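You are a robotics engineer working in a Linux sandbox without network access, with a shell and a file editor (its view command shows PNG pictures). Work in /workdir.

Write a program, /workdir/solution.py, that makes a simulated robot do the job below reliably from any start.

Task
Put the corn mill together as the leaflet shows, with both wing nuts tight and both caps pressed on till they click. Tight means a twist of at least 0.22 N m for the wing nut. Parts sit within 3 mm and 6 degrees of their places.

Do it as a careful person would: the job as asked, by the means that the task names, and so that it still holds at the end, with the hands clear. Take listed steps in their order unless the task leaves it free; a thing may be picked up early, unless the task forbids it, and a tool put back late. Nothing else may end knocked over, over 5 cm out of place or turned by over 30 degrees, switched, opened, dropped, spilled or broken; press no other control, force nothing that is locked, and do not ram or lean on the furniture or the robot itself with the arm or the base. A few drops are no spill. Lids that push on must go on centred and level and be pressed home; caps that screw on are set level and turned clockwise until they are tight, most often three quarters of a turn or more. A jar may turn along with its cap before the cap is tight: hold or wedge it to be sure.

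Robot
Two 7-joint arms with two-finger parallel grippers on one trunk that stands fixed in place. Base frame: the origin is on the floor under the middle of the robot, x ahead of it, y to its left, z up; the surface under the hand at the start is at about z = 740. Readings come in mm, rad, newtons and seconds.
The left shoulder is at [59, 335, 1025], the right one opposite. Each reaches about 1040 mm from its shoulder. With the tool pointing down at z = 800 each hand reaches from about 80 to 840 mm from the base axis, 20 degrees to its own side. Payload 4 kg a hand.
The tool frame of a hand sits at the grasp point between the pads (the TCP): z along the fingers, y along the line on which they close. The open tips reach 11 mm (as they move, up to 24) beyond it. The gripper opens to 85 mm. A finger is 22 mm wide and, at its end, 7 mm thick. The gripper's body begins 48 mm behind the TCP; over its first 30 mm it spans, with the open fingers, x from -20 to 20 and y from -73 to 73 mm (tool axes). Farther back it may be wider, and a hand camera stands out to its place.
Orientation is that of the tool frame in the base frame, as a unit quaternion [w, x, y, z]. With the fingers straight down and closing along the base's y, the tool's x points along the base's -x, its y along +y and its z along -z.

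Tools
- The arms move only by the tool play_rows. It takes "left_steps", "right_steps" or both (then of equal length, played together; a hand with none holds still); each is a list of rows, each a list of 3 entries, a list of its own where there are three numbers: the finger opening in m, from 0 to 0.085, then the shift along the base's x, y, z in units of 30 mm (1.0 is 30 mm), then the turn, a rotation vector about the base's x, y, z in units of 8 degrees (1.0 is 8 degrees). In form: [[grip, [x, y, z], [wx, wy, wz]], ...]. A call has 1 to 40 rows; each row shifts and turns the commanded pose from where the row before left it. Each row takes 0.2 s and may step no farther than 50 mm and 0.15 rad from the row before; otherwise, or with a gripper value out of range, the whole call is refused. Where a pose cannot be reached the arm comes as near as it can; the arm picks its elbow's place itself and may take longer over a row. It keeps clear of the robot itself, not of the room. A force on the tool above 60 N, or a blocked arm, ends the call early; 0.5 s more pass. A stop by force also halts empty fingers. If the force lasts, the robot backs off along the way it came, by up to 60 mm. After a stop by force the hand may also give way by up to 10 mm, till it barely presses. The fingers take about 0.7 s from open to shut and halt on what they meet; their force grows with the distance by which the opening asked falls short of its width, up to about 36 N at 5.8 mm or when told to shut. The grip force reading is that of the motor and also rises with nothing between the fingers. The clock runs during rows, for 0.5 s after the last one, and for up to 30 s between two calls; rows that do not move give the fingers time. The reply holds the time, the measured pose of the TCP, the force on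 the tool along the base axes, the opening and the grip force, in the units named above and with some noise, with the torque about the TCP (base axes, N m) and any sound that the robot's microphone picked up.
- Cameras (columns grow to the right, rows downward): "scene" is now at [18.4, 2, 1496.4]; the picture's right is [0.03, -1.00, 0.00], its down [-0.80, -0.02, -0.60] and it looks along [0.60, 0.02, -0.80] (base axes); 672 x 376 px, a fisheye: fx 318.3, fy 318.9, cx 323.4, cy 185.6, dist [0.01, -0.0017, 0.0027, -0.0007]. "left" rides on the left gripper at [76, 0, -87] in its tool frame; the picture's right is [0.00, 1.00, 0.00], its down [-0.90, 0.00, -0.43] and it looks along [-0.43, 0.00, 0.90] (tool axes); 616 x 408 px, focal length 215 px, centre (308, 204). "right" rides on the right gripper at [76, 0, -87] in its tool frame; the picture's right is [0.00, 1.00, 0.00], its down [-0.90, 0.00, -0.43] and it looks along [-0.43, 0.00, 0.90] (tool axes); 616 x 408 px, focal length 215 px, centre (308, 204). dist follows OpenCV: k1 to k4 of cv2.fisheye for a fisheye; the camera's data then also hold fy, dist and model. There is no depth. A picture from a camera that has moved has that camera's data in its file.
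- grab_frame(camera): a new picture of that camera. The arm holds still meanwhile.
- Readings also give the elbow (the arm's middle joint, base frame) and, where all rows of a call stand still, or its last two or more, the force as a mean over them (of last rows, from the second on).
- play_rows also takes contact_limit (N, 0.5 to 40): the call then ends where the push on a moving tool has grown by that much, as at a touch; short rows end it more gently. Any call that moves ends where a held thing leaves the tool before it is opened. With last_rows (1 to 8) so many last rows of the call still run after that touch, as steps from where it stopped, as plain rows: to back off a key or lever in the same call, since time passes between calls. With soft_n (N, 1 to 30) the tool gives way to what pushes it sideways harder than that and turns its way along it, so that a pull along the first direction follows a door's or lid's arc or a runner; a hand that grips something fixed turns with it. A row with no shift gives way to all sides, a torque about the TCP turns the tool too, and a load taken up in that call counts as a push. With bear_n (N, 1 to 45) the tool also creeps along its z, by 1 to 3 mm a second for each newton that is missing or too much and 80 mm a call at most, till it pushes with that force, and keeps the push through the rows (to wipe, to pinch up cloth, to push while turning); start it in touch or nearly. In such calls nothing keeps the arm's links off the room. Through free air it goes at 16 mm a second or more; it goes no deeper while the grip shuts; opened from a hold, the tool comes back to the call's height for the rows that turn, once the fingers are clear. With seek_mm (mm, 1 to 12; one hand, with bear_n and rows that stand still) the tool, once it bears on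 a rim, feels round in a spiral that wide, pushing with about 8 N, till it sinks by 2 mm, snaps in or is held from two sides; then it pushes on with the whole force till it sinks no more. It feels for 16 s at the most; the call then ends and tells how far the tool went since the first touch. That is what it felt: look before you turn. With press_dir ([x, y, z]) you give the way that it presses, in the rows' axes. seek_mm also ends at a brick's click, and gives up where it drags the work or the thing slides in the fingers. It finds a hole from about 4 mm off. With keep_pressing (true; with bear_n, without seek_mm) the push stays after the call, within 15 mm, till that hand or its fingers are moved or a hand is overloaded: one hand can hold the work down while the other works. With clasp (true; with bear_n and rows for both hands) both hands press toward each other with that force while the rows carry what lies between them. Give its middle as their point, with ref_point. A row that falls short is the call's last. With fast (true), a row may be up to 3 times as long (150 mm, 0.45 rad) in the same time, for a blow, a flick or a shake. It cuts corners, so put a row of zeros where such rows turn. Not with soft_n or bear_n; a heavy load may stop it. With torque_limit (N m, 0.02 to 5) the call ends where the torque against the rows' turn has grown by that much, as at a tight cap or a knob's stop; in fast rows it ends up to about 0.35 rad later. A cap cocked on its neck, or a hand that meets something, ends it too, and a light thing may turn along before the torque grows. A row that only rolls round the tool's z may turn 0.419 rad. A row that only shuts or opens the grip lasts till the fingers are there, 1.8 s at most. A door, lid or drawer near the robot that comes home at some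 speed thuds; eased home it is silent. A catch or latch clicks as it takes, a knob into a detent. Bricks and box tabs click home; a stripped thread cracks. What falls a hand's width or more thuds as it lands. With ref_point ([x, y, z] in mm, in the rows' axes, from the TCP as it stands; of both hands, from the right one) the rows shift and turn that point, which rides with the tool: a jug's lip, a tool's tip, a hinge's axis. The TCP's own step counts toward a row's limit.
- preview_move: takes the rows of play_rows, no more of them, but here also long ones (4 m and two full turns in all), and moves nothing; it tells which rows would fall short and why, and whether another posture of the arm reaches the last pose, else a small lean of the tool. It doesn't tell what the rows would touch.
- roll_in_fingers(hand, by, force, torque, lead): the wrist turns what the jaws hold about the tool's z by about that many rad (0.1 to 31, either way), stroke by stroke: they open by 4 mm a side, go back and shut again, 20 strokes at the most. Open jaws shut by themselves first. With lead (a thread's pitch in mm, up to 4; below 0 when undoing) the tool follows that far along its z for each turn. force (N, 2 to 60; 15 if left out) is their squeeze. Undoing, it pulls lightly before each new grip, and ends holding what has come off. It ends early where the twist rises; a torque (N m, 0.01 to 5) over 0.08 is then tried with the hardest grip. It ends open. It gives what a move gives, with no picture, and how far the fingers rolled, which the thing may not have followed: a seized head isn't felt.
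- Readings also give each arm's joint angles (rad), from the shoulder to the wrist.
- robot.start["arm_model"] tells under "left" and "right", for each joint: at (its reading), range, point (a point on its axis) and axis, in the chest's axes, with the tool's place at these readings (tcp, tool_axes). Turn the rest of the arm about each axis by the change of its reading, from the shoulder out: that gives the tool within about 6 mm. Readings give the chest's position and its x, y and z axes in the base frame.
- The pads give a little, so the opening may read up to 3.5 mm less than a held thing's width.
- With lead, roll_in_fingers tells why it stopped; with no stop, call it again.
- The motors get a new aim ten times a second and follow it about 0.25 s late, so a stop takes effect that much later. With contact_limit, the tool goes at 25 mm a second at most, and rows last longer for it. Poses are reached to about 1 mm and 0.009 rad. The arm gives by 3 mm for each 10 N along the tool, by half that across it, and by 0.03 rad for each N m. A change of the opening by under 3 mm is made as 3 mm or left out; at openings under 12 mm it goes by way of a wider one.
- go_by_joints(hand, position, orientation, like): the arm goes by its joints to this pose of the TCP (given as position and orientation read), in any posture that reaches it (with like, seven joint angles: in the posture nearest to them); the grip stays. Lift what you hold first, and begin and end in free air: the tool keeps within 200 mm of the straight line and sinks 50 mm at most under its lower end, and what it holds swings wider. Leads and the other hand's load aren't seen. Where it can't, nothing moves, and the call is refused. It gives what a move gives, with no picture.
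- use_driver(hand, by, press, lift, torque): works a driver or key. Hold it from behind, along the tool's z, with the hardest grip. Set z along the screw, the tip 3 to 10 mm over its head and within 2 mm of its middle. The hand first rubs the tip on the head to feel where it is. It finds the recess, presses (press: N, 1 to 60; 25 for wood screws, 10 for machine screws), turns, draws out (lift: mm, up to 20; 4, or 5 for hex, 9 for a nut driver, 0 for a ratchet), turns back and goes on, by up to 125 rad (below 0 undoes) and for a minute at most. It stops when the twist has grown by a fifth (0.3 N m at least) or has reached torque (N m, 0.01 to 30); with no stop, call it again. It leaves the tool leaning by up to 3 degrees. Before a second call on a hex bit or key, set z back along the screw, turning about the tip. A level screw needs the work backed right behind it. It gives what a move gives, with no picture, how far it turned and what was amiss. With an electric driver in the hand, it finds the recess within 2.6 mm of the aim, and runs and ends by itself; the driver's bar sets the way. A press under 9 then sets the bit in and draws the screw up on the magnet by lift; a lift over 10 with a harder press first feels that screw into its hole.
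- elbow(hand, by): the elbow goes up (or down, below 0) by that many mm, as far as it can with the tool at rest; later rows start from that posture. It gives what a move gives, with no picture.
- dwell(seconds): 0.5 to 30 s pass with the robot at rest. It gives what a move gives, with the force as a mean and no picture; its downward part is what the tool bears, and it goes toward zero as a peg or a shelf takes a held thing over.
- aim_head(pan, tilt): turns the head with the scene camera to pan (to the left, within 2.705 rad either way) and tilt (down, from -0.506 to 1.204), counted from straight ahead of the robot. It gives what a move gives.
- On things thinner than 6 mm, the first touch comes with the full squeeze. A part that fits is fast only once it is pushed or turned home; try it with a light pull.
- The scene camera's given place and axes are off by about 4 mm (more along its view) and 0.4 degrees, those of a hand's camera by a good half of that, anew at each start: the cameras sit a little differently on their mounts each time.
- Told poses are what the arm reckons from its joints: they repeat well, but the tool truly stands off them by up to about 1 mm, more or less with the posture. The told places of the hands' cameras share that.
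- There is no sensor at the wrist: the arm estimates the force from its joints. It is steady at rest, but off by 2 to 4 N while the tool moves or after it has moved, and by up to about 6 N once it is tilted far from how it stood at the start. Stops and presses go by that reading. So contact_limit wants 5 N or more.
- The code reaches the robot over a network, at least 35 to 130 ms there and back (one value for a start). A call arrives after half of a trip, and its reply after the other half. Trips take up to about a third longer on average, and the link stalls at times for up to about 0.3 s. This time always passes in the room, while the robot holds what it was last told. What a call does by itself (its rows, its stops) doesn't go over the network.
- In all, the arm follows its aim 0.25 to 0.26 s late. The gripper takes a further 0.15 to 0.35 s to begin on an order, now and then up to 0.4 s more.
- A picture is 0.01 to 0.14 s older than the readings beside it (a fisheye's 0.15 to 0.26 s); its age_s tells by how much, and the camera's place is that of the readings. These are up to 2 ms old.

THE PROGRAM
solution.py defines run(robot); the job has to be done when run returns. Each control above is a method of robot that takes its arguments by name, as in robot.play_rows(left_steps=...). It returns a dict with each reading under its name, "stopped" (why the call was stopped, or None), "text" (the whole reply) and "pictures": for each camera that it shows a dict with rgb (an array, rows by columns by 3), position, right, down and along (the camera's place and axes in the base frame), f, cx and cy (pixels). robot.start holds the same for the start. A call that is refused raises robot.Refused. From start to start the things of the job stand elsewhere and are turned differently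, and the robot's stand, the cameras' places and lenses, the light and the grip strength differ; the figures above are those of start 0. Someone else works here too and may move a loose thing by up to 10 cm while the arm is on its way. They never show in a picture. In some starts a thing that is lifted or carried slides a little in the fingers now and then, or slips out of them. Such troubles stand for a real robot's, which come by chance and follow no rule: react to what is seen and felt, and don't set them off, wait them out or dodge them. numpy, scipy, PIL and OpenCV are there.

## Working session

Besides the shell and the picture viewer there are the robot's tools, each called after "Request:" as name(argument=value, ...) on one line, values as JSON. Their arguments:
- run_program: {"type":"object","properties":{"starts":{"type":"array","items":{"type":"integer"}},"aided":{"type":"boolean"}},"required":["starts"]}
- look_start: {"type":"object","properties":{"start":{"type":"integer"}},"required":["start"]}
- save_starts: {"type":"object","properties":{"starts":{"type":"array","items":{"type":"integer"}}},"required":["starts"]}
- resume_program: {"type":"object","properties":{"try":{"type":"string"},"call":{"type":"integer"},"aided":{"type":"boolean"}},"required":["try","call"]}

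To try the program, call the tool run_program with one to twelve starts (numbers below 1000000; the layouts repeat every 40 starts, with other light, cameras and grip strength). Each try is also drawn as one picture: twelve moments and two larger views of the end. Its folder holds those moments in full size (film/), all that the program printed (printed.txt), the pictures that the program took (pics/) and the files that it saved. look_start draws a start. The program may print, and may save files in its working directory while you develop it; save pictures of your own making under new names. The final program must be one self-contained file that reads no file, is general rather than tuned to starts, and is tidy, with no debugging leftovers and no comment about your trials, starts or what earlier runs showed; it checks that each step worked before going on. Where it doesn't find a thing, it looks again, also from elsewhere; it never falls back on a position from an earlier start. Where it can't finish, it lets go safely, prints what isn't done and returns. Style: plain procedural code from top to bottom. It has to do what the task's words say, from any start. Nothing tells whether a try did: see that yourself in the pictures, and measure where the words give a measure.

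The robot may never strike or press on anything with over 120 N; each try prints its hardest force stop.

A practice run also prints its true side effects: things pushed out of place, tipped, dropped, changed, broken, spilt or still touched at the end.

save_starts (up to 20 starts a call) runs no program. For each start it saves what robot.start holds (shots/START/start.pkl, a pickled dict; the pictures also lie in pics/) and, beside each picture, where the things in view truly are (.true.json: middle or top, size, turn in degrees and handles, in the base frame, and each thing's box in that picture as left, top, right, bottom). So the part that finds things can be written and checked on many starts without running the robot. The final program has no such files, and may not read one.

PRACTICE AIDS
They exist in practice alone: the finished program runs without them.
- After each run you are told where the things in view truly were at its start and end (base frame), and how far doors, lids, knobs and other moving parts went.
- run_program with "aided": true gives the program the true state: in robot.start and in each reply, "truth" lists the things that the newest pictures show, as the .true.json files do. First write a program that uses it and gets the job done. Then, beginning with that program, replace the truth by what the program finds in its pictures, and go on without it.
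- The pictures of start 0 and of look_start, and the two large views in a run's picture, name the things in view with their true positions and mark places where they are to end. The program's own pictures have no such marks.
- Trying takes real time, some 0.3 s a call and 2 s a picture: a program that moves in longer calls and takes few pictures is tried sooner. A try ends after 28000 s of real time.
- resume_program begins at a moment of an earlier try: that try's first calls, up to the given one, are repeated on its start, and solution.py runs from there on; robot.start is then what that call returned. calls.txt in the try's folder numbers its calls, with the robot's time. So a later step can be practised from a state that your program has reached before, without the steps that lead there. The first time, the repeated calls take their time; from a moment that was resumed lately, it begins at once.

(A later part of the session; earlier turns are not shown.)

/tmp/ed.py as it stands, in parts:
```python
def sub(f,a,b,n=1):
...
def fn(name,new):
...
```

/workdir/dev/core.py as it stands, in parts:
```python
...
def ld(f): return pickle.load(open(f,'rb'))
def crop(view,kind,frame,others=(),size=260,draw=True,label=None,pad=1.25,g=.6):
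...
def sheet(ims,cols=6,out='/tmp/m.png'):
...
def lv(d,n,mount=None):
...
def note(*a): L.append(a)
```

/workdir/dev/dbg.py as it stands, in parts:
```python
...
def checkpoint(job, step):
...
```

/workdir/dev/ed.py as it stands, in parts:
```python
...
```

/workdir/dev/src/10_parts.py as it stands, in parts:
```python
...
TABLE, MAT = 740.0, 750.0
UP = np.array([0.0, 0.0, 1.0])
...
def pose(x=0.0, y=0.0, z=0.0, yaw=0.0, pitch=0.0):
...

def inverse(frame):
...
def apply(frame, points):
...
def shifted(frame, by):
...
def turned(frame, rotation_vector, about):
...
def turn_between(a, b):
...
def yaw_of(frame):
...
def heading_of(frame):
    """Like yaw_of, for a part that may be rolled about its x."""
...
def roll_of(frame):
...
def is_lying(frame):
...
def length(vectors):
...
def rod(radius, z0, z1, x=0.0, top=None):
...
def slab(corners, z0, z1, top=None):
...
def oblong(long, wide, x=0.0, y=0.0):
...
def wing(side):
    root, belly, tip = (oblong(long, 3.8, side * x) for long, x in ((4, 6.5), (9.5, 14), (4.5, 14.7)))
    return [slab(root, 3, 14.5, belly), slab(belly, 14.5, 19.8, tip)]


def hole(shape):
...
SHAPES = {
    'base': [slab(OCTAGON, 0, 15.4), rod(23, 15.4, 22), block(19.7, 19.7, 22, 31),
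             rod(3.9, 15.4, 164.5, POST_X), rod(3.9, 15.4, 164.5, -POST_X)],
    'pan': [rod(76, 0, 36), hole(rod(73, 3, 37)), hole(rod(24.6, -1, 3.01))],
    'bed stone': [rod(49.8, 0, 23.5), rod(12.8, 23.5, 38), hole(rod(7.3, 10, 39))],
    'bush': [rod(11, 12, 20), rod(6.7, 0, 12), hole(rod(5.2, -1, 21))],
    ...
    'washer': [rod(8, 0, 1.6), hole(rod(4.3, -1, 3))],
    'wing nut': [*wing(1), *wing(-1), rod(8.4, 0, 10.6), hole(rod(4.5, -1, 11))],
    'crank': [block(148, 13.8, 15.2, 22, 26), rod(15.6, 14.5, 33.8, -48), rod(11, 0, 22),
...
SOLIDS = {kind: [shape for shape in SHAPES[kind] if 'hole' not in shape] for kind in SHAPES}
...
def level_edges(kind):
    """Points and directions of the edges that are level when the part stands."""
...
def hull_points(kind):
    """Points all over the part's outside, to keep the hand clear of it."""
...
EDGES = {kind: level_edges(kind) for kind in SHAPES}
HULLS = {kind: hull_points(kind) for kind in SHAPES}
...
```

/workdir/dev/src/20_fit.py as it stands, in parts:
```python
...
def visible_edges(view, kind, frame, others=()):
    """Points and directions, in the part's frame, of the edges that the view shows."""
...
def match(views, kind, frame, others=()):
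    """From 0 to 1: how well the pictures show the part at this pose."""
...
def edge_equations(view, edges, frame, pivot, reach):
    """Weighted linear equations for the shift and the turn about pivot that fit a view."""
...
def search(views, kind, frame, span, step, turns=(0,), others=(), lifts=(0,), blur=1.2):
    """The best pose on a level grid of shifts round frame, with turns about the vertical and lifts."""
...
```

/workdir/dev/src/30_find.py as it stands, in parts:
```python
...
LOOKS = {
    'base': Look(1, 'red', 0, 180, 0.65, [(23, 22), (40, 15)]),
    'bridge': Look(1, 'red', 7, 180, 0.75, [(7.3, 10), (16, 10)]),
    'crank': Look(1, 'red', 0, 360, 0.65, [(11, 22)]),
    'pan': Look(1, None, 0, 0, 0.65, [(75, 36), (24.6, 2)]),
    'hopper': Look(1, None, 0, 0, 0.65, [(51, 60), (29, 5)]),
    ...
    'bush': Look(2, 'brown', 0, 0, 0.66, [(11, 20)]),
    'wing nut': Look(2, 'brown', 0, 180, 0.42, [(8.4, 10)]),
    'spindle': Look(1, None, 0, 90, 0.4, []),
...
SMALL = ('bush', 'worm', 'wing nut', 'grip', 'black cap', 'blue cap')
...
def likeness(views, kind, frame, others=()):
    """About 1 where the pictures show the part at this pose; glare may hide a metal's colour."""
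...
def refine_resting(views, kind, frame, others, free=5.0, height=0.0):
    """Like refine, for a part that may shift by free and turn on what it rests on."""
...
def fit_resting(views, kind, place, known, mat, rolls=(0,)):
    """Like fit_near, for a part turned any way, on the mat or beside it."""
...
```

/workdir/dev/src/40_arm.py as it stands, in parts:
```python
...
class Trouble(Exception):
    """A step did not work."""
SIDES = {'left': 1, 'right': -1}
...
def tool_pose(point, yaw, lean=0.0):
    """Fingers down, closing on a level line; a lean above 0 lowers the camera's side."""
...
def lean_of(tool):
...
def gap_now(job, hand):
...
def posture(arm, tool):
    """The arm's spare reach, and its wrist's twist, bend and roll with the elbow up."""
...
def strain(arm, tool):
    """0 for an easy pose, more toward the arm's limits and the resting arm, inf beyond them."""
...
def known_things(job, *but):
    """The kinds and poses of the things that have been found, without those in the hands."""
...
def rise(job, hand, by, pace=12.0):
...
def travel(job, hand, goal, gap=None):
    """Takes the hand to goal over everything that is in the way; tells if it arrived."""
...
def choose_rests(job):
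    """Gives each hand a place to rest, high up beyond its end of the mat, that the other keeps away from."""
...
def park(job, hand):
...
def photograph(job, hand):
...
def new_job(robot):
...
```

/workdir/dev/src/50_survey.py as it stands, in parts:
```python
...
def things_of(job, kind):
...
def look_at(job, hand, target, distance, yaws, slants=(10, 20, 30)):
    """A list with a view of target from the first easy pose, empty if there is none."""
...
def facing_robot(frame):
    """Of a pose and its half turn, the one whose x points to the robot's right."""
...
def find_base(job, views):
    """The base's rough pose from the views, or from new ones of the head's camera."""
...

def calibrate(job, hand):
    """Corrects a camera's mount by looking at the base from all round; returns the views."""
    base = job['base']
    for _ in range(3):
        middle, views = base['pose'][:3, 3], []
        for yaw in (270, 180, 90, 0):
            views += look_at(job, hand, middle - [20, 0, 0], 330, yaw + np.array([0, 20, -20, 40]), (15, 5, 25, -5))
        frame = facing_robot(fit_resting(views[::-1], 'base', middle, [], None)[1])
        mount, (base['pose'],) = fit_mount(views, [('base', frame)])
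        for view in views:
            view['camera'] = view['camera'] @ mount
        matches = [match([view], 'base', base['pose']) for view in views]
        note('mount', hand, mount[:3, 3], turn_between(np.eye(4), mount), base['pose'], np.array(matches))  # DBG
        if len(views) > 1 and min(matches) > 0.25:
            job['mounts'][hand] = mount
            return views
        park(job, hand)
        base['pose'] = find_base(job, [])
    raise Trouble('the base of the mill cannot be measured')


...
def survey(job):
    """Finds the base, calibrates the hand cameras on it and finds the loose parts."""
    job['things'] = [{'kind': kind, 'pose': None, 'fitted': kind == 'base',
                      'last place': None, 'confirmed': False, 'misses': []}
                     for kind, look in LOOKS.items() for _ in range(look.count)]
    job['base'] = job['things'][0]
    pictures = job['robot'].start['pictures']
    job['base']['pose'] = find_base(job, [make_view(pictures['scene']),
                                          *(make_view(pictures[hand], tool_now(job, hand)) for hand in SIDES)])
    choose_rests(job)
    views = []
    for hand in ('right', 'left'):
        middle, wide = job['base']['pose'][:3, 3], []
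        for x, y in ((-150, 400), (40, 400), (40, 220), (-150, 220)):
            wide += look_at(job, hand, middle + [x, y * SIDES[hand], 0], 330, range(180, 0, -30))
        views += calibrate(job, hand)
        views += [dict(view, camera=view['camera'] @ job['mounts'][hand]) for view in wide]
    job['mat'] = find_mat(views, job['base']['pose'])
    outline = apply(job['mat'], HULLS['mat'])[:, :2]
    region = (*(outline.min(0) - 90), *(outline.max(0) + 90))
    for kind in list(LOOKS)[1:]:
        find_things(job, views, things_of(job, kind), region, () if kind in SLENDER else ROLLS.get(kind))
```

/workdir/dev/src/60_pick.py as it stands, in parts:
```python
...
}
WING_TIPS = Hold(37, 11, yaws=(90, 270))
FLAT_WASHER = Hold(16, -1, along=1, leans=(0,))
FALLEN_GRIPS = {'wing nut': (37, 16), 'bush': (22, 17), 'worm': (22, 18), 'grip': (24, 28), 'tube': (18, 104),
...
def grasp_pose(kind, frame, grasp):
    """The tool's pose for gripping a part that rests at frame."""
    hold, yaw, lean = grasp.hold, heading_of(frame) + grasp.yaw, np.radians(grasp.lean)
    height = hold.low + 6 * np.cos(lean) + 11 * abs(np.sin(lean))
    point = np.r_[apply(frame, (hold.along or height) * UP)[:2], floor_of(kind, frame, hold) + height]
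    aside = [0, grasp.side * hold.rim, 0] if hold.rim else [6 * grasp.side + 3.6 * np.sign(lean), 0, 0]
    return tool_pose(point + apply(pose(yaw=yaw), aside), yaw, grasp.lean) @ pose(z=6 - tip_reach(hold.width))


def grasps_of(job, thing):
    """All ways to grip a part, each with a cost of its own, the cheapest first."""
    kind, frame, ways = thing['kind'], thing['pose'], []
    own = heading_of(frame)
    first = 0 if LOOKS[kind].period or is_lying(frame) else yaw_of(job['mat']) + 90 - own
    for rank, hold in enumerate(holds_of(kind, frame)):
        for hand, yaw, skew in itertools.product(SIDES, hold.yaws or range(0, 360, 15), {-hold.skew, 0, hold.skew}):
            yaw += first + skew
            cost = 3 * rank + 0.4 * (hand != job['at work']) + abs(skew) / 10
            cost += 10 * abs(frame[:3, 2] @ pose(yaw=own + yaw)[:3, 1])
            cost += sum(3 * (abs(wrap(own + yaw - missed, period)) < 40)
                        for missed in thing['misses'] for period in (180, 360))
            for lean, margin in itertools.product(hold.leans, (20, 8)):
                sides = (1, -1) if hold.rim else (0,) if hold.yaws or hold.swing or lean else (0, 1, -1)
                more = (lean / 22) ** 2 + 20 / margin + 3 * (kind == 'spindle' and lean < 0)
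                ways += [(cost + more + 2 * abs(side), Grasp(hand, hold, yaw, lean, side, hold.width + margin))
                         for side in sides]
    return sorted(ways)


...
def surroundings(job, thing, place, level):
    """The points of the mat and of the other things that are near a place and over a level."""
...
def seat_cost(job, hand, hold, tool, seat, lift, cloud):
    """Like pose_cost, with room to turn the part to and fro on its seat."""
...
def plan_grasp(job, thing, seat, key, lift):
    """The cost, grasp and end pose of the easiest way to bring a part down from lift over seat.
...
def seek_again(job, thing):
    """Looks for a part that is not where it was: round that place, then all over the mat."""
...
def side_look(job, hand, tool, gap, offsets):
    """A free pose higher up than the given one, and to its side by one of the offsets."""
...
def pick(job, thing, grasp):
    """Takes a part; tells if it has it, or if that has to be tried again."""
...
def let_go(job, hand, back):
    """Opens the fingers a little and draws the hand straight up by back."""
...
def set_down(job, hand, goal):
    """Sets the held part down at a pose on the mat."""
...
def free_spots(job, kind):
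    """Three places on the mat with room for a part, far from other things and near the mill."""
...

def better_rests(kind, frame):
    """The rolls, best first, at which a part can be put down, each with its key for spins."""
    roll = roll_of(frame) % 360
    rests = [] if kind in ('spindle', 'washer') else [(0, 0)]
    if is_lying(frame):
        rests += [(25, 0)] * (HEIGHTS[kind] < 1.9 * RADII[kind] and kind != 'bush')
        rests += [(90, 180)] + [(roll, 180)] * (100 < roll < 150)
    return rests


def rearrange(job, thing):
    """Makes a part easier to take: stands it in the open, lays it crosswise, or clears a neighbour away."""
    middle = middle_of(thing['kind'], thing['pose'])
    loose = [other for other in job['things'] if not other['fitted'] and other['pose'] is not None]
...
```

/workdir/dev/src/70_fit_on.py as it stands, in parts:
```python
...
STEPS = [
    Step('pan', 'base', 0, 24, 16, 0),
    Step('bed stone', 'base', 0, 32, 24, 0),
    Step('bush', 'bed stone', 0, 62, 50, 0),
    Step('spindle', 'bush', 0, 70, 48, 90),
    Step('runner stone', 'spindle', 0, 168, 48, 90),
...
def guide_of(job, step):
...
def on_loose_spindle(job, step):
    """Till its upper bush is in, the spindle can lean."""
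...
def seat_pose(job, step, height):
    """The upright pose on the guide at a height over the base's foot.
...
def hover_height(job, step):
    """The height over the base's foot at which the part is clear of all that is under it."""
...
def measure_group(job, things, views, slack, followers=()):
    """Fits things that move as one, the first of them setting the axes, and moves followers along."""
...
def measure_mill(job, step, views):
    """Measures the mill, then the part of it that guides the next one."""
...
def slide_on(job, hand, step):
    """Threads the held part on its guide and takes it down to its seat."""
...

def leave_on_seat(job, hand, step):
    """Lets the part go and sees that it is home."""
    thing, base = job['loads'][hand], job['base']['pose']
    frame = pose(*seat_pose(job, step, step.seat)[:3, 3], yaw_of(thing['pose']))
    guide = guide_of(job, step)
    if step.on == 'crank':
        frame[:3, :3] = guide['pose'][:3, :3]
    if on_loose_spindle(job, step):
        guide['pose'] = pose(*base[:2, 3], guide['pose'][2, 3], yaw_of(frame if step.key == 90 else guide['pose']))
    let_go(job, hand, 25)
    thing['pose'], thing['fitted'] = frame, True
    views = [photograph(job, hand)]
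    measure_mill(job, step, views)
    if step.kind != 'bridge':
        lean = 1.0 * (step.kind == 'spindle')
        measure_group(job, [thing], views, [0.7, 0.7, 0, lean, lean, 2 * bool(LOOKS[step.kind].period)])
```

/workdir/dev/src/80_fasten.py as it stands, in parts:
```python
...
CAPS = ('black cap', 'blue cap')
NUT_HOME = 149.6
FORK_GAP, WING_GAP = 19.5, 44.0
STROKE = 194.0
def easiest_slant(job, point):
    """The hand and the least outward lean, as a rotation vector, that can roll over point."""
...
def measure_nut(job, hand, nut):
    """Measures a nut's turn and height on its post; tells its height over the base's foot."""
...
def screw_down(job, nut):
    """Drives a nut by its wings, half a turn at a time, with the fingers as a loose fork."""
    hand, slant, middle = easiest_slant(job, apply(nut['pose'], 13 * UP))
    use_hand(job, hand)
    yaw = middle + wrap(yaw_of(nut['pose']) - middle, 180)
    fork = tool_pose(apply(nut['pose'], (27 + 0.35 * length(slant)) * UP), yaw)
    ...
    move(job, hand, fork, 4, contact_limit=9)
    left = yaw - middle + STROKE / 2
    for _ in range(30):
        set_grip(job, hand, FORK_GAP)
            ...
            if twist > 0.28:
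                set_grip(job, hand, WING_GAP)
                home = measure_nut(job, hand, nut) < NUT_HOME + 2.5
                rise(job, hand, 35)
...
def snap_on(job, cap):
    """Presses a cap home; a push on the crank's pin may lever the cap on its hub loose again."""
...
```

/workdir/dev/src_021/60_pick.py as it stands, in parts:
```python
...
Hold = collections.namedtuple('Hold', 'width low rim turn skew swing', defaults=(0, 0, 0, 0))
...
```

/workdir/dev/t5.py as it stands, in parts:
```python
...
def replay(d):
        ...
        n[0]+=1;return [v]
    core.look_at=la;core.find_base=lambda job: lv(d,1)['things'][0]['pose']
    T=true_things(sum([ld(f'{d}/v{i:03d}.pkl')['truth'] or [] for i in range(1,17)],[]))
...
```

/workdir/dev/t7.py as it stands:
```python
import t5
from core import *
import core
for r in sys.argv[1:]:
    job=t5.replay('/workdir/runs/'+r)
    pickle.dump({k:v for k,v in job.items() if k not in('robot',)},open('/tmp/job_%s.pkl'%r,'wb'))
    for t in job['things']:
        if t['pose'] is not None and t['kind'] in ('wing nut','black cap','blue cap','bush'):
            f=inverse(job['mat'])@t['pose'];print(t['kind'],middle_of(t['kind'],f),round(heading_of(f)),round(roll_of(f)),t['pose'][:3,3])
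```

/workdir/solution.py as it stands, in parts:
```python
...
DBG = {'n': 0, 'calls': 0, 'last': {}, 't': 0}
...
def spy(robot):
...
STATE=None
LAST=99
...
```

```bash
cd /workdir/dev; export OMP_NUM_THREADS=1; python3 - <<'E'
from ed import *
fn('calibrate','''
def look_over(job, hand):
    """Views of a hand's half of the mat; the base, seen from all round, corrects the camera's mount."""
    base = job['base']
    for _ in range(3):
        middle, wide, close = base['pose'][:3, 3], [], []
        for x, y in ((-150, 400), (40, 400), (40, 220), (-150, 220)):
            wide += look_at(job, hand, middle + [x, y * SIDES[hand], 0], 330, range(180, 0, -30))
        for yaw in (270, 180, 90, 0):
            close += look_at(job, hand, middle - [20, 0, 0], 330, yaw + np.array([0, 20, -20, 40]), (15, 5, 25, -5))
        frame = facing_robot(fit_resting(close, 'base', middle, [], None)[1])
        mount, base['pose'] = fit_mount(wide + close, 'base', frame)
        views = [dict(view, camera=view['camera'] @ mount) for view in wide + close]
        matches = [match([view], 'base', base['pose']) for view in views]
        note('mount', hand, mount[:3, 3], turn_between(np.eye(4), mount), base['pose'], np.array(matches))  # DBG
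        if min(matches) > 0.3:
            job['mounts'][hand] = mount
            return views
        park(job, hand)
        base['pose'] = find_base(job, [])
    raise Trouble('the base of the mill cannot be measured')
''')
sub('50','''    views = []
    for hand in ('right', 'left'):
        middle, wide = job['base']['pose'][:3, 3], []
        for x, y in ((-150, 400), (40, 400), (40, 220), (-150, 220)):
            wide += look_at(job, hand, middle + [x, y * SIDES[hand], 0], 330, range(180, 0, -30))
        views += calibrate(job, hand)
        views += [dict(view, camera=view['camera'] @ job['mounts'][hand]) for view in wide]
''','''    views = look_over(job, 'right') + look_over(job, 'left')
''')
fn('fit_mount','''
def fit_mount(views, kind, frame):
    """The correction of a camera's told pose that makes its views of a standing part agree, and the part's pose."""
    edges = [visible_edges(view, kind, frame) for view in views]
    stiffness = np.diag(1 / np.repeat([2.0, 0.2, 20.0], 3) ** 2)
    mount, moved = np.eye(4), np.zeros(9)
    for reach in (7, 6, 5, 4, 3, 3, 2, 2, 1.5, 1.5):
        normal, right = stiffness, -stiffness @ moved
        for view, shown in zip(views, edges):
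            camera = view['camera'] @ mount
            rows, values = edge_equations(dict(view, camera=camera), shown, frame, frame[:3, 3], reach)
            about_eye = rows[:, 3:] + np.radians(np.cross(frame[:3, 3] - camera[:3, 3], rows[:, :3]))
            a = np.c_[-rows[:, :3] @ camera[:3, :3], -about_eye @ camera[:3, :3], rows[:, [0, 1, 5]]]
            normal, right = normal + a.T @ a, right + a.T @ values
        change = np.linalg.solve(normal, right)
        moved += change
        mount = mount @ shifted(turned(np.eye(4), change[3:6], np.zeros(3)), change[:3])
        frame = shifted(frame, (*change[6:8], 0)) @ pose(yaw=change[8])
    return mount, frame
''')
fn('leave_on_seat','''
def is_on_seat(job, hand, step, thing):
    """Measures the mill with its new part; if that does not show from above, looks from the sides."""
    over = job['aims'][hand]
    for offsets in ((), (80,), (-80,)):
        if offsets:
            travel(job, hand, side_look(job, hand, over, gap_now(job, hand), offsets))
        views, others = [photograph(job, hand)], known_things(job, thing)
        measure_mill(job, step, views)
        if step.kind != 'bridge':
            lean = 1.0 * (step.kind == 'spindle')
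            measure_group(job, [thing], views, [0.7, 0.7, 0, lean, lean, 2 * bool(LOOKS[step.kind].period)])
        frame = search(views, step.kind, thing['pose'], 1, 1, others=others, lifts=range(-2, 3), blur=0.5)
        note('   home', views[0]['n'], likeness(views, step.kind, frame, others))  # DBG
        if likeness(views, step.kind, frame, others) > 0.35:
            return True
    return False


def leave_on_seat(job, hand, step):
    """Lets the part go and sees that it is home."""
    thing, guide = job['loads'][hand], guide_of(job, step)
    frame = pose(*seat_pose(job, step, step.seat)[:3, 3], yaw_of(thing['pose']))
    if step.on == 'crank':
        frame[:3, :3] = guide['pose'][:3, :3]
    if on_loose_spindle(job, step):
        driver = frame if step.kind == 'runner stone' else guide['pose']
        guide['pose'] = pose(*frame[:2, 3], guide['pose'][2, 3], yaw_of(driver))
    let_go(job, hand, 25)
    thing['pose'], thing['fitted'] = frame, True
    if not is_on_seat(job, hand, step, thing):
        thing.update({'pose': None, 'fitted': False, 'last place': frame[:3, 3]})
        raise Trouble(f'the {step.kind} is not on its seat')
''')
sub('80','''    left = yaw - middle + STROKE / 2
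    for _ in range(30):''','''    left = yaw - middle + STROKE / 2
    for stroke in range(30):''')
sub('80',"home = measure_nut(job, hand, nut) < NUT_HOME + 2.5","home = measure_nut(job, hand, nut) < NUT_HOME + 2.5 or stroke >= NUT_STROKES")
sub('80',"NUT_HOME = 149.6\n","NUT_HOME, NUT_STROKES = 149.6, 11\n")
E
cat > src/90_job.py <<'E'


# ---------------------------------------------------------------- the job

def plan_fitting(job, thing, step):
    """The cost and grasp for bringing a part to its seat; a small one has to stand for that."""
    if is_lying(thing['pose']) and thing['kind'] in SMALL:
        return np.inf, None
    seat = seat_pose(job, step, step.seat)
    return plan_grasp(job, thing, seat, step.key, hover_height(job, step) - step.seat)[:2]


def fetch(job, step):
    """Picks up a loose part for the step; tells with which hand."""
    loose = [thing for thing in things_of(job, step.kind) if not thing['fitted']]
    for _ in range(8):
        if all(thing['pose'] is None for thing in loose):
            seek_again(job, loose[0])
        plans = [(*plan_fitting(job, thing, step), thing) for thing in loose if thing['pose'] is not None]
        _, grasp, thing = min(plans, key=lambda plan: plan[0])
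        if grasp is None:
            rearrange(job, thing)
        elif pick(job, thing, grasp):
            return grasp.hand
    raise Trouble(f'the {step.kind} could not be picked up')


def put_back(job, hand):
    """Sets the held part down: a small one in the open, else where it was taken from."""
    thing = job['loads'][hand]
    kind, goals = thing['kind'], [thing['taken from']]
    if kind in SMALL and not is_lying(goals[0]):
        goals = [pose(*spot, yaw) for spot in free_spots(job, kind) for yaw in range(0, 360, 30)] or goals
    costs = [seat_cost(job, hand, thing['hold'], goal @ inverse(thing['held']), goal, 40,
                       surroundings(job, thing, goal[:3, 3], MAT + 1)) for goal in goals]
    set_down(job, hand, goals[np.argmin(costs)] if min(costs) < np.inf else thing['taken from'])


def empty_hands(job):
    for hand in SIDES:
        if job['loads'][hand]:
            put_back(job, hand)


def place_part(job, step):
    """Brings the step's part to its seat, with new tries after a mishap."""
    for tries_left in (3, 2, 1, 0):
        try:
            empty_hands(job)
            hand = fetch(job, step)
            thing = job['loads'][hand]
            checkpoint(job, step)  # DBG
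            slide_on(job, hand, step)
            leave_on_seat(job, hand, step)
            return hand, thing
        except Trouble as trouble:
            note('TROUBLE', trouble, photograph(job, job['at work'])['n'])  # DBG
            if not tries_left:
                raise
            print(f'Trying again: {trouble}.')


def do_step(job, step):
    checkpoint(job, step)  # DBG
    if step.kind == CAPS[0]:
        job['sounds'] = []
    hand, thing = place_part(job, step)
    if step.kind == 'wing nut':
        screw_down(job, thing)
    elif step.kind in CAPS:
        snap_on(job, thing)
    else:
        rise(job, hand, max(hover_height(job, step) - step.seat - 25, 10), 25)


def clear_hands(job):
    """Sets down what is still held and takes both hands away from the work."""
    try:
        empty_hands(job)
        for hand in SIDES:
            if 'rest' in job['arms'][hand]:
                park(job, hand)
    except (Trouble, job['robot'].Refused) as trouble:
        print(f'The hands are not clear: {trouble}.')


def run(robot):
    job, done = new_job(robot), 0
    try:
        survey(job)
        for step in STEPS:
            do_step(job, step)
            done += 1
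        print('The mill is together, both wing nuts are tight and both caps have clicked.')
    except (Trouble, robot.Refused) as trouble:
        print(f"Stopped: {trouble}. Not done: {', '.join(step.kind for step in STEPS[done:])}.")
    clear_hands(job)
E
cat > t_main.py <<'E'
def run(robot):
    import traceback, base64
    robot = spy(robot); job = new_job(robot); first = 0
    try:
        if STATE:
            state, first, DBG['calls'], DBG['n'] = pickle.loads(base64.b64decode(STATE)); job.update(state)
        else:
            survey(job)
        for step in STEPS[first:LAST + 1]:
            do_step(job, step)
        if LAST + 1 < len(STEPS): checkpoint(job, STEPS[LAST + 1])
        else:
            look_at(job, 'right', job['base']['pose'][:3, 3] + 170 * UP, 230, (180, 150), (55, 50, 45, 40))
            clear_hands(job)
            print('END')
    except Exception:
        note(traceback.format_exc()); print(traceback.format_exc()[-100:])
E
cat > t4.py <<'E'
# t4.py RUN... : plans all steps offline from a run's survey
from core import *
class R: pass
def sim_job(r):
    f='/workdir/runs/%s/ck0.pkl'%r
    old=ld(f)[0] if os.path.exists(f) and not os.path.exists('/tmp/job_%s.pkl'%r) else ld('/tmp/job_%s.pkl'%r)
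    job=dict(old)
    for a in job['arms'].values(): a.setdefault('neighbour',np.zeros((0,3)))
    for t in job['things']: t.update({'misses':[],'confirmed':False,'last place':None})
    choose_rests(job);return job
if __name__=='__main__':
  import core
  for s in sys.argv[1:]:
    job=sim_job(s);out=[];t0=time.time()
    def pk(job,t,g): out.append('[%s %s lean %d'%(t['kind'][:5],g.hand[0],g.lean));job['_']=t;job['_g']=inverse(t['pose'])@grasp_pose(t['kind'],t['pose'],g);return True
    def sd(job,h,goal): job['_']['pose']=goal;out.append('-> %d roll %d]'%(lean_of(goal@job['_g']),roll_of(goal)))
    core.pick=pk;core.set_down=sd
    for st in STEPS:
        for _ in range(4):
            c,p,t=min([(*plan_fitting(job,t,st),t) for t in things_of(job,st.kind) if not t['fitted']],key=lambda a:a[0])
            if p: break
            try: rearrange(job,t)
            except Trouble: break
        if not p or c>5.5: out.append(st.kind[:5]+(':NONE' if not p else ':%s%d/%.0f'%(p.hand[0],p.lean,c)))
        if p: job['at work']=p[0]
        t['pose']=seat_pose(job,st,st.seat);t['fitted']=True
        if st.kind in('wing nut',)+CAPS:
            try: out.append('%d'%length(easiest_slant(job,apply(t['pose'],15*UP))[1]))
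            except Trouble: out.append('X')
    print(s,job['base']['pose'][:2,3].round(),' '.join(out),round(time.time()-t0),'s',flush=True)
E
(python3 t7.py 020_start6 > /tmp/o1 2>&1; python3 t4.py 020_start6 021_start{0,2,3,4,5} >> /tmp/o1 2>&1) & (python3 t7.py 020_start10 > /tmp/o2 2>&1;  python3 t4.py 020_start10 021_start{7,8,9,13,19} >> /tmp/o2 2>&1); wait; cat /tmp/o1 /tmp/o2
```

```text
Traceback (most recent call last):
  File "/workdir/dev/t7.py", line 5, in <module>
    job=t5.replay('/workdir/runs/'+r)
  File "/workdir/dev/t5.py", line 13, in replay
    t=time.time();survey(job);out=[]
                  ~~~~~~^^^^^
  File "/workdir/dev/src/50_survey.py", line 87, in survey
    job['base']['pose'] = find_base(job, [make_view(pictures['scene']),
                          ~~~~~~~~~^^^^^^^^^^^^^^^^^^^^^^^^^^^^^^^^^^^^
TypeError: replay.<locals>.<lambda>() takes 1 positional argument but 2 were given
Traceback (most recent call last):
  File "/workdir/dev/t4.py", line 22, in <module>
    try: rearrange(job,t)
         ~~~~~~~~~^^^^^^^
  File "/workdir/dev/src/60_pick.py", line 320, in rearrange
    for (roll, key), spot in itertools.product(better_rests(kind, mover['pose']), free_spots(job, kind)):
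                                               ~~~~~~~~~~~~^^^^^^^^^^^^^^^^^^^^^
  File "/workdir/dev/src/60_pick.py", line 309, in better_rests
    rests += [(90, 180)] + [(roll, 180)] * (100 < roll < 150)
                           ~~~~~~~~~~~~~~^~~~~~~~~~~~~~~~~~~~
TypeError: can't multiply sequence by non-int of type 'numpy.bool'
Traceback (most recent call last):
  File "/workdir/dev/t7.py", line 5, in <module>
    job=t5.replay('/workdir/runs/'+r)
  File "/workdir/dev/t5.py", line 13, in replay
    t=time.time();survey(job);out=[]
                  ~~~~~~^^^^^
  File "/workdir/dev/src/50_survey.py", line 87, in survey
    job['base']['pose'] = find_base(job, [make_view(pictures['scene']),
                          ~~~~~~~~~^^^^^^^^^^^^^^^^^^^^^^^^^^^^^^^^^^^^
TypeError: replay.<locals>.<lambda>() takes 1 positional argument but 2 were given
Traceback (most recent call last):
  File "/workdir/dev/t4.py", line 22, in <module>
    try: rearrange(job,t)
         ~~~~~~~~~^^^^^^^
  File "/workdir/dev/src/60_pick.py", line 320, in rearrange
    for (roll, key), spot in itertools.product(better_rests(kind, mover['pose']), free_spots(job, kind)):
                                               ~~~~~~~~~~~~^^^^^^^^^^^^^^^^^^^^^
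  File "/workdir/dev/src/60_pick.py", line 309, in better_rests
    rests += [(90, 180)] + [(roll, 180)] * (100 < roll < 150)
                           ~~~~~~~~~~~~~~^~~~~~~~~~~~~~~~~~~~
TypeError: can't multiply sequence by non-int of type 'numpy.bool'
```

```bash
cd /workdir/dev; export OMP_NUM_THREADS=1; sed -i 's/core.find_base=lambda job:/core.find_base=lambda job,views:/' t5.py; python3 - <<'E'
from ed import *
fn('better_rests','''
def better_rests(kind, frame):
    """The rolls, best first, at which a part can be put down, each with its key for spins."""
    roll = roll_of(frame) % 360
    if kind not in ('spindle', 'washer'):
        yield 0, 0
    if is_lying(frame):
        if kind in SELF_RIGHTING:
            yield 25, 0
        yield 90, 180
        if 100 < roll < 150:
            yield roll, 180
''')
sub('60',"FLAT_WASHER =","SELF_RIGHTING = ('wing nut', 'black cap', 'blue cap')\nFLAT_WASHER =")
E
(python3 t7.py 020_start6 > /tmp/o1 2>&1; python3 t4.py 020_start6 021_start{0,2,3,4,5} >> /tmp/o1 2>&1) & (python3 t7.py 020_start10 > /tmp/o2 2>&1;  python3 t4.py 020_start10 021_start{7,8,9,13,19} >> /tmp/o2 2>&1); wait; cat /tmp/o1 /tmp/o2
```

```text
0_start6 blue cap?1.10 black cap?1.08 wing nut?1.02 wing nut?1.11 23 s 297 MB
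blue cap [392.56 -63.44   6.3 ] 88 0 [ 448.42 -304.54  750.  ]
black cap [ 119.34 -129.85    7.5 ] 88 0 [370.66 -34.33 750.  ]
bush [  32.86 -107.13   10.  ] 88 0 [389.74  53.02 750.  ]
bush [-152.55  -37.18   10.  ] 88 0 [451.89 241.19 750.  ]
wing nut [ 372.57 -120.2     9.9 ] -117 0 [ 390.87 -286.93  750.  ]
wing nut [279.64 134.43  -2.1 ] 174 126 [ 633.44 -183.02  753.77]
020_start6 [496.  91.] runne:l30/7 worm:l30/7 hoppe:l-30/8 wing :l10/6 0 [wing  r lean 20 -> -16 roll 90] [wing  l lean 38 -> -52 roll 0] 0 0 0 15 s
021_start0 [671.  62.] runne:l38/6 worm:l-30/6 hoppe:l-30/8 tube:r-30/7 bush:l10/6 washe:r-10/10 wing :r-30/7 0 wing :r-10/7 1 crank:r-30/8 1 7 12 s
021_start2 [519. 126.] runne:l30/6 worm:l30/7 hoppe:l30/8 0 0 0 0 14 s
021_start3 [642.  62.] runne:r-38/7 worm:r30/7 hoppe:r30/8 tube:r-30/6 wing :r20/6 0 [blue  r lean -20 -> -20 roll 0] [grip r lean 0 -> 0 roll 0] [black r lean 0 -> 0 roll 0] [black l lean 0 -> 0 roll 0] wing :NONE 0 crank:l-20/6 0 1 15 s
021_start4 [463. 148.] runne:l30/7 worm:l30/7 hoppe:l30/8 0 0 0 0 15 s
021_start5 [583.  99.] runne:l30/7 worm:l30/7 hoppe:l-30/8 0 wing :r10/6 0 [blue  r lean 0 -> 0 roll 0] [blue  r lean 0 -> 0 roll 0] [blue  r lean 0 -> 0 roll 0] [blue  r lean 0 -> 0 roll 0] black:NONE 0 0 31 s
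_start10 blue cap?0.94 black cap?0.88 wing nut?0.98 wing nut?0.80 26 s 302 MB
blue cap [ 356.19 -156.34    6.3 ] 97 0 [ 375.77 -279.82  750.  ]
black cap [ 422.47 -167.59    7.5 ] 97 0 [ 356.91 -344.34  750.  ]
bush [ -35.35 -109.98   10.  ] 97 0 [467.22 103.7  750.  ]
bush [ -85.36 -110.06   10.  ] 97 0 [472.94 153.39 750.  ]
wing nut [368.64  -2.1    9.9 ] 110 0 [ 527.52 -310.07  750.  ]
wing nut [357.18 115.93  -1.71] 176 91 [ 636.36 -310.57  748.48]
020_start10 [572.  56.] runne:r-38/6 worm:r30/7 hoppe:r30/8 wing :r20/7 0 [wing  r lean 10 -> -56 roll 25] 0 0 0 14 s
021_start7 [525.  87.] runne:r-38/6 worm:r30/7 hoppe:r-30/8 bush:r-20/6 wing :l0/6 0 wing :l-10/6 0 0 0 15 s
021_start8 [604. 162.] runne:l-30/6 worm:l30/7 hoppe:l30/8 washe:l10/7 wing :l-20/7 0 wing :r-10/6 0 0 0 12 s
021_start9 [484.  95.] runne:l30/7 worm:l30/7 hoppe:l-30/8 0 0 0 0 15 s
021_start13 [606.  47.] runne:l38/6 worm:l30/7 hoppe:l30/8 0 0 0 0 13 s
021_start19 [740.  79.] runne:l-30/7 worm:l-30/7 hoppe:l-38/8 tube:l-30/6 tube:r-20/6 bridg:r38/8 washe:l-10/6 washe:r-10/7 wing :r-38/9 7 wing :r-20/7 9 [crank l lean -20 -> -20 roll 0] [black r lean -20 -> -20 roll 0] [black r lean 0 -> 0 roll 0] [black r lean 0 -> 0 roll 0] crank:NONE 9 15 15 s
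```

```bash
cd /workdir/dev; export OMP_NUM_THREADS=1; grep -h "sight wing" ../runs/021*/log.txt | head -0; grep "sight wing" ../runs/021*/log.txt | grep ", " | cut -c9-130 | head -20; python3 - <<'E'
from core import *
import t4
for s,k in (('021_start3','wing nut'),('021_start5','black cap'),('021_start8','wing nut')):
    job=t4.sim_job(s)
    for t in things_of(job,k):
        f=inverse(job['mat'])@t['pose'];print(s,k,f[:3,3],heading_of(f))
ims=[]
for r,ns in (('020_start6',(2,3,6)),('020_start10',(2,3,6))):
    job=ld('/tmp/job_%s.pkl'%r);t=[t for t in things_of(job,'wing nut') if is_lying(t['pose'])][0]
    for n in ns:
        v=lv('/workdir/runs/'+r,n,job['mounts']['right'])
        ims+=[crop(v,'wing nut',t['pose'],size=204,draw=d,pad=1.5) for d in (0,1)]
import re
for r in ('021_start5','021_start7','021_start13'):
    for l in open(f'/workdir/runs/{r}/log.txt'):
        m=re.search(r'sight wing nut \[(\d+), (\d+)\]',l)
        if m:
            v=lv('/workdir/runs/'+r,int(m[1]));w=lv('/workdir/runs/'+r,int(m[2])+1)
            t=min([t for t in w['things'] if t['kind']=='wing nut'],key=lambda t:length((t['pose']-w['tool'])[:3,3]))
            ims+=[crop(v,'wing nut',t['pose'],size=204,draw=d,pad=1.5) for d in (0,1)]
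sheet(ims,6)
E
```

```text
021_start13/log.txt:   sight wing nut [110, 111] 1.02 [0.27 0.6 ] <457.0 -316.1 750.0 yaw 145.6 tilt 0.0> [-0.53 0.23 0. ]
021_start2/log.txt:   sight wing nut [102, 103] 1.24 [0.54 0.5 ] <473.7 -267.4 750.0 yaw 80.8 tilt 0.0> [ 0.01 -0.1 0. ]
021_start2/log.txt:   sight wing nut [106, 107] 0.97 [0.46 0.46] <474.1 -266.8 747.0 yaw 80.7 tilt 0.0> [-0.01 0.62 -3.02]
021_start2/log.txt:   sight wing nut [110, 111] 1.39 [0.49 0.68] <474.2 -266.1 746.6 yaw 80.3 tilt 0.0> [ 0.08 0.62 -0.35]
021_start5/log.txt:   sight wing nut [98, 99] 1.33 [0.47 0.65] <656.4 -307.4 750.0 yaw 110.2 tilt 0.0> [ 0.12 -0.01 0. ]
021_start5/log.txt:   sight wing nut [117, 118] 0.97 [0.26 0.55] <510.5 -182.2 750.0 yaw 8.7 tilt 0.0> [ 0.38 -0.48 0. ]
021_start7/log.txt:   sight wing nut [102, 103] 1.19 [0.53 0.46] <464.9 -190.8 750.0 yaw -3.2 tilt 0.0> [ 0.17 -0.16 0. ]
021_start7/log.txt:   sight wing nut [121, 122] 1.26 [0.52 0.54] <323.6 -243.0 750.0 yaw 85.7 tilt 0.0> [-0.09 -0.02 0. ]
021_start8/log.txt:   sight wing nut [95, 96] 1.35 [0.59 0.54] <573.3 -139.9 750.0 yaw 146.7 tilt 0.0> [-0.11 0.12 0. ]
021_start8/log.txt:   sight wing nut [97, 98] 1.29 [0.54 0.55] <573.1 -139.7 750.0 yaw 146.7 tilt 0.0> [0.22 0.08 0. ]
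021_start8/log.txt:   sight wing nut [99, 100] 1.34 [0.59 0.54] <573.3 -140.0 750.0 yaw 146.7 tilt 0.0> [-0.02 0.01 0. ]
021_start8/log.txt:   sight wing nut [101, 102] 1.35 [0.56 0.58] <573.1 -139.8 750.0 yaw 146.5 tilt 0.0> [0.21 0.06 0. ]
021_start8/log.txt:   sight wing nut [104, 105] 1.34 [0.57 0.56] <573.2 -139.8 750.0 yaw 146.7 tilt 0.0> [0.15 0.08 0. ]
021_start8/log.txt:   sight wing nut [106, 107] 1.38 [0.59 0.57] <573.2 -139.9 750.0 yaw 146.6 tilt 0.0> [-0.03 0.08 0. ]
021_start8/log.txt:   sight wing nut [108, 109] 1.38 [0.56 0.6 ] <573.1 -139.8 750.0 yaw 147.0 tilt 0.0> [-0.02 -0.13 0. ]
021_start8/log.txt:   sight wing nut [110, 111] 1.31 [0.57 0.53] <573.1 -139.9 750.0 yaw 146.6 tilt 0.0> [-0.01 -0.01 0. ]
021_start8/log.txt:   sight wing nut [113, 114] 1.35 [0.56 0.57] <573.2 -139.7 750.0 yaw 146.8 tilt 0.0> [0.01 0.02 0. ]
021_start8/log.txt:   sight wing nut [115, 116] 1.42 [0.58 0.61] <573.2 -139.8 750.0 yaw 146.5 tilt 0.0> [-0.02 0.21 0. ]
021_start8/log.txt:   sight wing nut [117, 118] 1.37 [0.56 0.6 ] <573.3 -140.0 750.0 yaw 146.5 tilt 0.0> [ 0.07 -0.03 0. ]
021_start8/log.txt:   sight wing nut [119, 120] 1.31 [0.58 0.52] <573.1 -140.0 750.0 yaw 146.8 tilt 0.0> [0.02 0.02 0. ]
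021_start3 wing nut [367.53 112.59 -10.  ] -145.4852179049215
021_start3 wing nut [ 377.77 -181.22    0.  ] 138.11377869167703
021_start5 black cap [ 1.65 86.41  0.  ] 90.01840736483855
021_start8 wing nut [299.13  -4.07   0.  ] -126.51551045541362
021_start8 wing nut [402.94  -2.9    0.  ] 120.14469038978876
```

View /tmp/m.png

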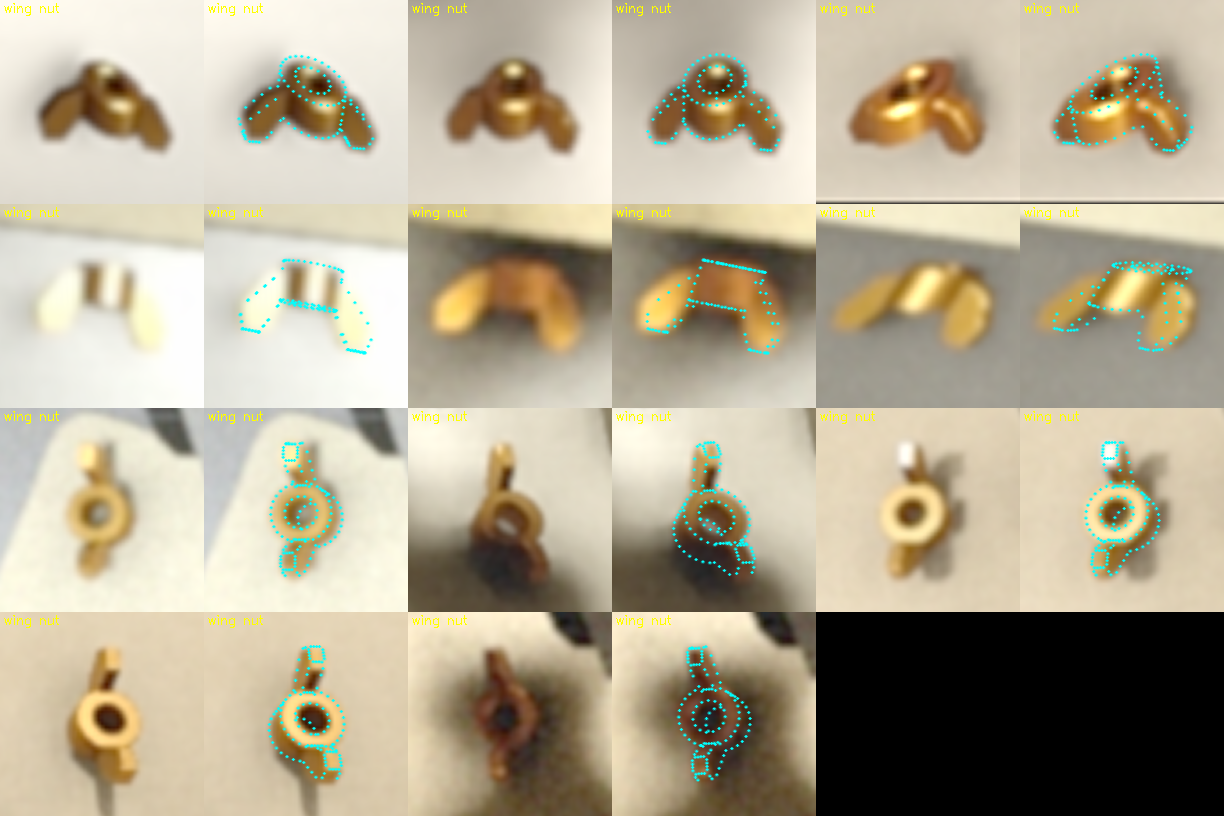

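```bash
cd /workdir/dev; export OMP_NUM_THREADS=1; cat > t11.py <<'E'
from core import *
import core,re
S=[]
for r,ns in (('020_start6',(2,3,6)),('020_start10',(2,3,6))):
    job=ld('/tmp/job_%s.pkl'%r);t=[t for t in things_of(job,'wing nut') if is_lying(t['pose'])][0]
    S.append([[lv('/workdir/runs/'+r,n,job['mounts']['right']) for n in ns],t['pose'],2])
for r in ('021_start5','021_start7','021_start13','021_start8'):
    for l in list(filter(None,(re.search(r'sight wing nut \[(\d+), (\d+)\]',l) for l in open(f'/workdir/runs/{r}/log.txt'))))[:2 if r[-1]!='8' else 1]:
        w=lv('/workdir/runs/'+r,int(l[2])+1)
        t=min([t for t in w['things'] if t['kind']=='wing nut'],key=lambda t:length((t['pose']-w['tool'])[:3,3]))
        S.append([[lv('/workdir/runs/'+r,int(l[i])) for i in (1,2)],t['pose'],1])
P=dict(R=8.4,H=10.6,r=4.5,T=3.8,z0=3,z1=14.5,z2=19.8,a0=4.5,b0=8.5,a1=9.25,b1=18.75,a2=12.45,b2=16.95)
def build(p):
    sh=[]
    for s in (1,-1):
        o=[oblong(p['b%d'%i]-p['a%d'%i],p['T'],s*(p['b%d'%i]+p['a%d'%i])/2) for i in range(3)]
        sh+=[slab(o[0],p['z0'],p['z1'],o[1]),slab(o[1],p['z1'],p['z2'],o[2])]
    k='wing nut';SHAPES[k]=sh+[rod(p['R'],0,p['H']),hole(rod(p['r'],-1,p['H']+.4))];SOLIDS[k]=SHAPES[k][:-1];EDGES[k]=level_edges(k);HULLS[k]=hull_points(k)
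def score(p,upd=False):
    build({k:round(v,1) for k,v in p.items()});o=[]
    for s in S:
        f=refine_resting(s[0],'wing nut',s[1],[],2)
        if upd: s[1]=f
        o.append(match(s[0],'wing nut',f))
    if upd: print(np.round(o,2))
    return np.average(o,weights=[s[2] for s in S])
best=score(P,True)
for st in (.8,.4,.4):
    for k in P:
        for d in (st,-st):
            q=dict(P);q[k]+=d*(.5 if k in 'RrT' else 1)
            s=score(q)
            if s>best+.001: best,P=s,q;break
    score(P,True);print(round(best,3),{k:round(v,1) for k,v in P.items()},[round(roll_of(s[1])) for s in S[:2]])
E
timeout 570 python3 t11.py
```

```text
[0.48 0.32 0.52 0.43 0.47 0.55 0.39 0.54]
[0.5  0.36 0.56 0.44 0.49 0.59 0.42 0.61]
0.481 {'R': 8.4, 'H': 11.4, 'r': 4.9, 'T': 3.8, 'z0': 2.2, 'z1': 14.5, 'z2': 19.8, 'a0': 4.5, 'b0': 8.5, 'a1': 8.4, 'b1': 18.8, 'a2': 11.6, 'b2': 16.9} [126, 93]
[0.49 0.38 0.59 0.43 0.53 0.61 0.44 0.67]
0.502 {'R': 8.2, 'H': 11.8, 'r': 4.9, 'T': 3.8, 'z0': 2.2, 'z1': 14.9, 'z2': 19.8, 'a0': 4.5, 'b0': 8.5, 'a1': 8.4, 'b1': 18.8, 'a2': 11.2, 'b2': 16.9} [125, 93]
[0.49 0.38 0.6  0.43 0.54 0.61 0.45 0.68]
0.505 {'R': 8.2, 'H': 11.8, 'r': 4.7, 'T': 3.8, 'z0': 2.2, 'z1': 14.9, 'z2': 19.8, 'a0': 4.5, 'b0': 8.5, 'a1': 8.4, 'b1': 18.8, 'a2': 10.8, 'b2': 16.9} [124, 93]
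```

```bash
cd /workdir/dev; export OMP_NUM_THREADS=1; python3 - <<'E'
from ed import *
sub('10',"((4, 6.5), (9.5, 14), (4.5, 14.7))","((4, 6.5), (10.4, 13.6), (6, 13.9))")
sub('10',"[slab(root, 3, 14.5, belly), slab(belly, 14.5, 19.8, tip)]","[slab(root, 2.2, 14.9, belly), slab(belly, 14.9, 19.8, tip)]")
sub('10',"rod(8.4, 0, 10.6), hole(rod(4.5, -1, 11))","rod(8.2, 0, 11.8), hole(rod(4.7, -1, 12))")
sub('30',"0.42, [(8.4, 10)])","0.48, [(8.2, 11)])")
sub('60',"Hold(37, 11, yaws","Hold(37, 12.2, yaws")
sub('60',"[6 * grasp.side + 3.6 * np.sign(lean), 0, 0]","[6 * grasp.side or 3.6 * np.sign(lean), 0, 0]")
sub('60',"hold.swing or lean else","hold.swing or abs(lean) > 20 else")
E
python3 - <<'E'
from core import *
import t4
job=t4.sim_job('021_start19');b=job['base']['pose'];print(b[:3,3],yaw_of(b))
for h in SIDES:
    a=job['arms'][h];print({k:v for k,v in a.items() if k not in('rest','neighbour')})
    for yaw in (0,180,90,-90):
        for lean in (-30,0,30):
            print(h,yaw,lean,[(np.round(posture(a,t)),round(strain(a,t),1)) for t in [tool_pose(apply(b,[0,0,z]),yaw_of(b)+yaw,lean) for z in (188,240)]])
E
```

```text
[740.14  78.74 750.  ] -102.02994316865758
{'shoulder': array([  58.7 ,  335.42, 1024.9 ]), 'upper': np.float64(420.80518057647527), 'fore': np.float64(314.40772891263344), 'hand': np.float64(309.50006462034867), 'side': 1, 'roll sign': np.float64(-1.0)}
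left 0 -30 [(array([-53.,  44., 111., 101.]), inf), (array([-66.,  45., 115.,  99.]), inf)]
left 0 0 [(array([-26.,  14., 107.,  99.]), inf), (array([-43.,  14., 111.,  99.]), inf)]
left 0 30 [(array([ -9.,  17., 104.,  94.]), inf), (array([-23.,  17., 107.,  96.]), inf)]
left 180 -30 [(array([ -9.,  17., 104., -86.]), inf), (array([-23.,  17., 107., -84.]), inf)]
left 180 0 [(array([-26.,  14., 107., -81.]), inf), (array([-43.,  14., 111., -81.]), inf)]
left 180 30 [(array([-53.,  44., 111., -79.]), inf), (array([-66.,  45., 115., -81.]), inf)]
left 90 -30 [(array([-165.,    9.,  131., -171.]), inf), (array([-177.,    9.,  135., -170.]), inf)]
left 90 0 [(array([ -26.,   14.,  107., -171.]), inf), (array([ -43.,   14.,  111., -171.]), inf)]
left 90 30 [(array([ 132.,   30.,   40., -149.]), 0.0), (array([ 114.,   27.,   47., -154.]), 0.0)]
left -90 -30 [(array([132.,  30.,  40.,  31.]), 0.0), (array([114.,  27.,  47.,  26.]), 0.0)]
left -90 0 [(array([-26.,  14., 107.,   9.]), inf), (array([-43.,  14., 111.,   9.]), inf)]
left -90 30 [(array([-165.,    9.,  131.,    9.]), inf), (array([-177.,    9.,  135.,   10.]), inf)]
{'shoulder': array([  60.  , -335.18, 1024.9 ]), 'upper': np.float64(420.7910883086761), 'fore': np.float64(314.46349549669515), 'hand': np.float64(309.50008077543373), 'side': -1, 'roll sign': np.float64(1.0)}
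right 0 -30 [(array([13., 11., 75., 56.]), 2.2), (array([-2., 10., 90., 52.]), inf)]
right 0 0 [(array([-91.,  14., 106.,  47.]), inf), (array([-107.,   14.,  109.,   47.]), inf)]
right 0 30 [(array([-192.,   36.,  123.,   48.]), inf), (array([-204.,   37.,  126.,   50.]), inf)]
right 180 -30 [(array([-192.,   36.,  123., -132.]), inf), (array([-204.,   37.,  126., -130.]), inf)]
right 180 0 [(array([ -91.,   14.,  106., -133.]), inf), (array([-107.,   14.,  109., -133.]), inf)]
right 180 30 [(array([  13.,   11.,   75., -124.]), 2.2), (array([  -2.,   10.,   90., -128.]), inf)]
right 90 -30 [(array([-197.,    7.,  124.,  135.]), inf), (array([-209.,    8.,  127.,  134.]), inf)]
right 90 0 [(array([-91.,  14., 106., 137.]), inf), (array([-107.,   14.,  109.,  137.]), inf)]
right 90 30 [(array([ 20.,  39.,  73., 120.]), 1.4), (array([  5.,  38.,  83., 127.]), inf)]
right -90 -30 [(array([ 20.,  39.,  73., -60.]), 1.4), (array([  5.,  38.,  83., -53.]), inf)]
right -90 0 [(array([-91.,  14., 106., -43.]), inf), (array([-107.,   14.,  109.,  -43.]), inf)]
right -90 30 [(array([-197.,    7.,  124.,  -45.]), inf), (array([-209.,    8.,  127.,  -46.]), inf)]
```

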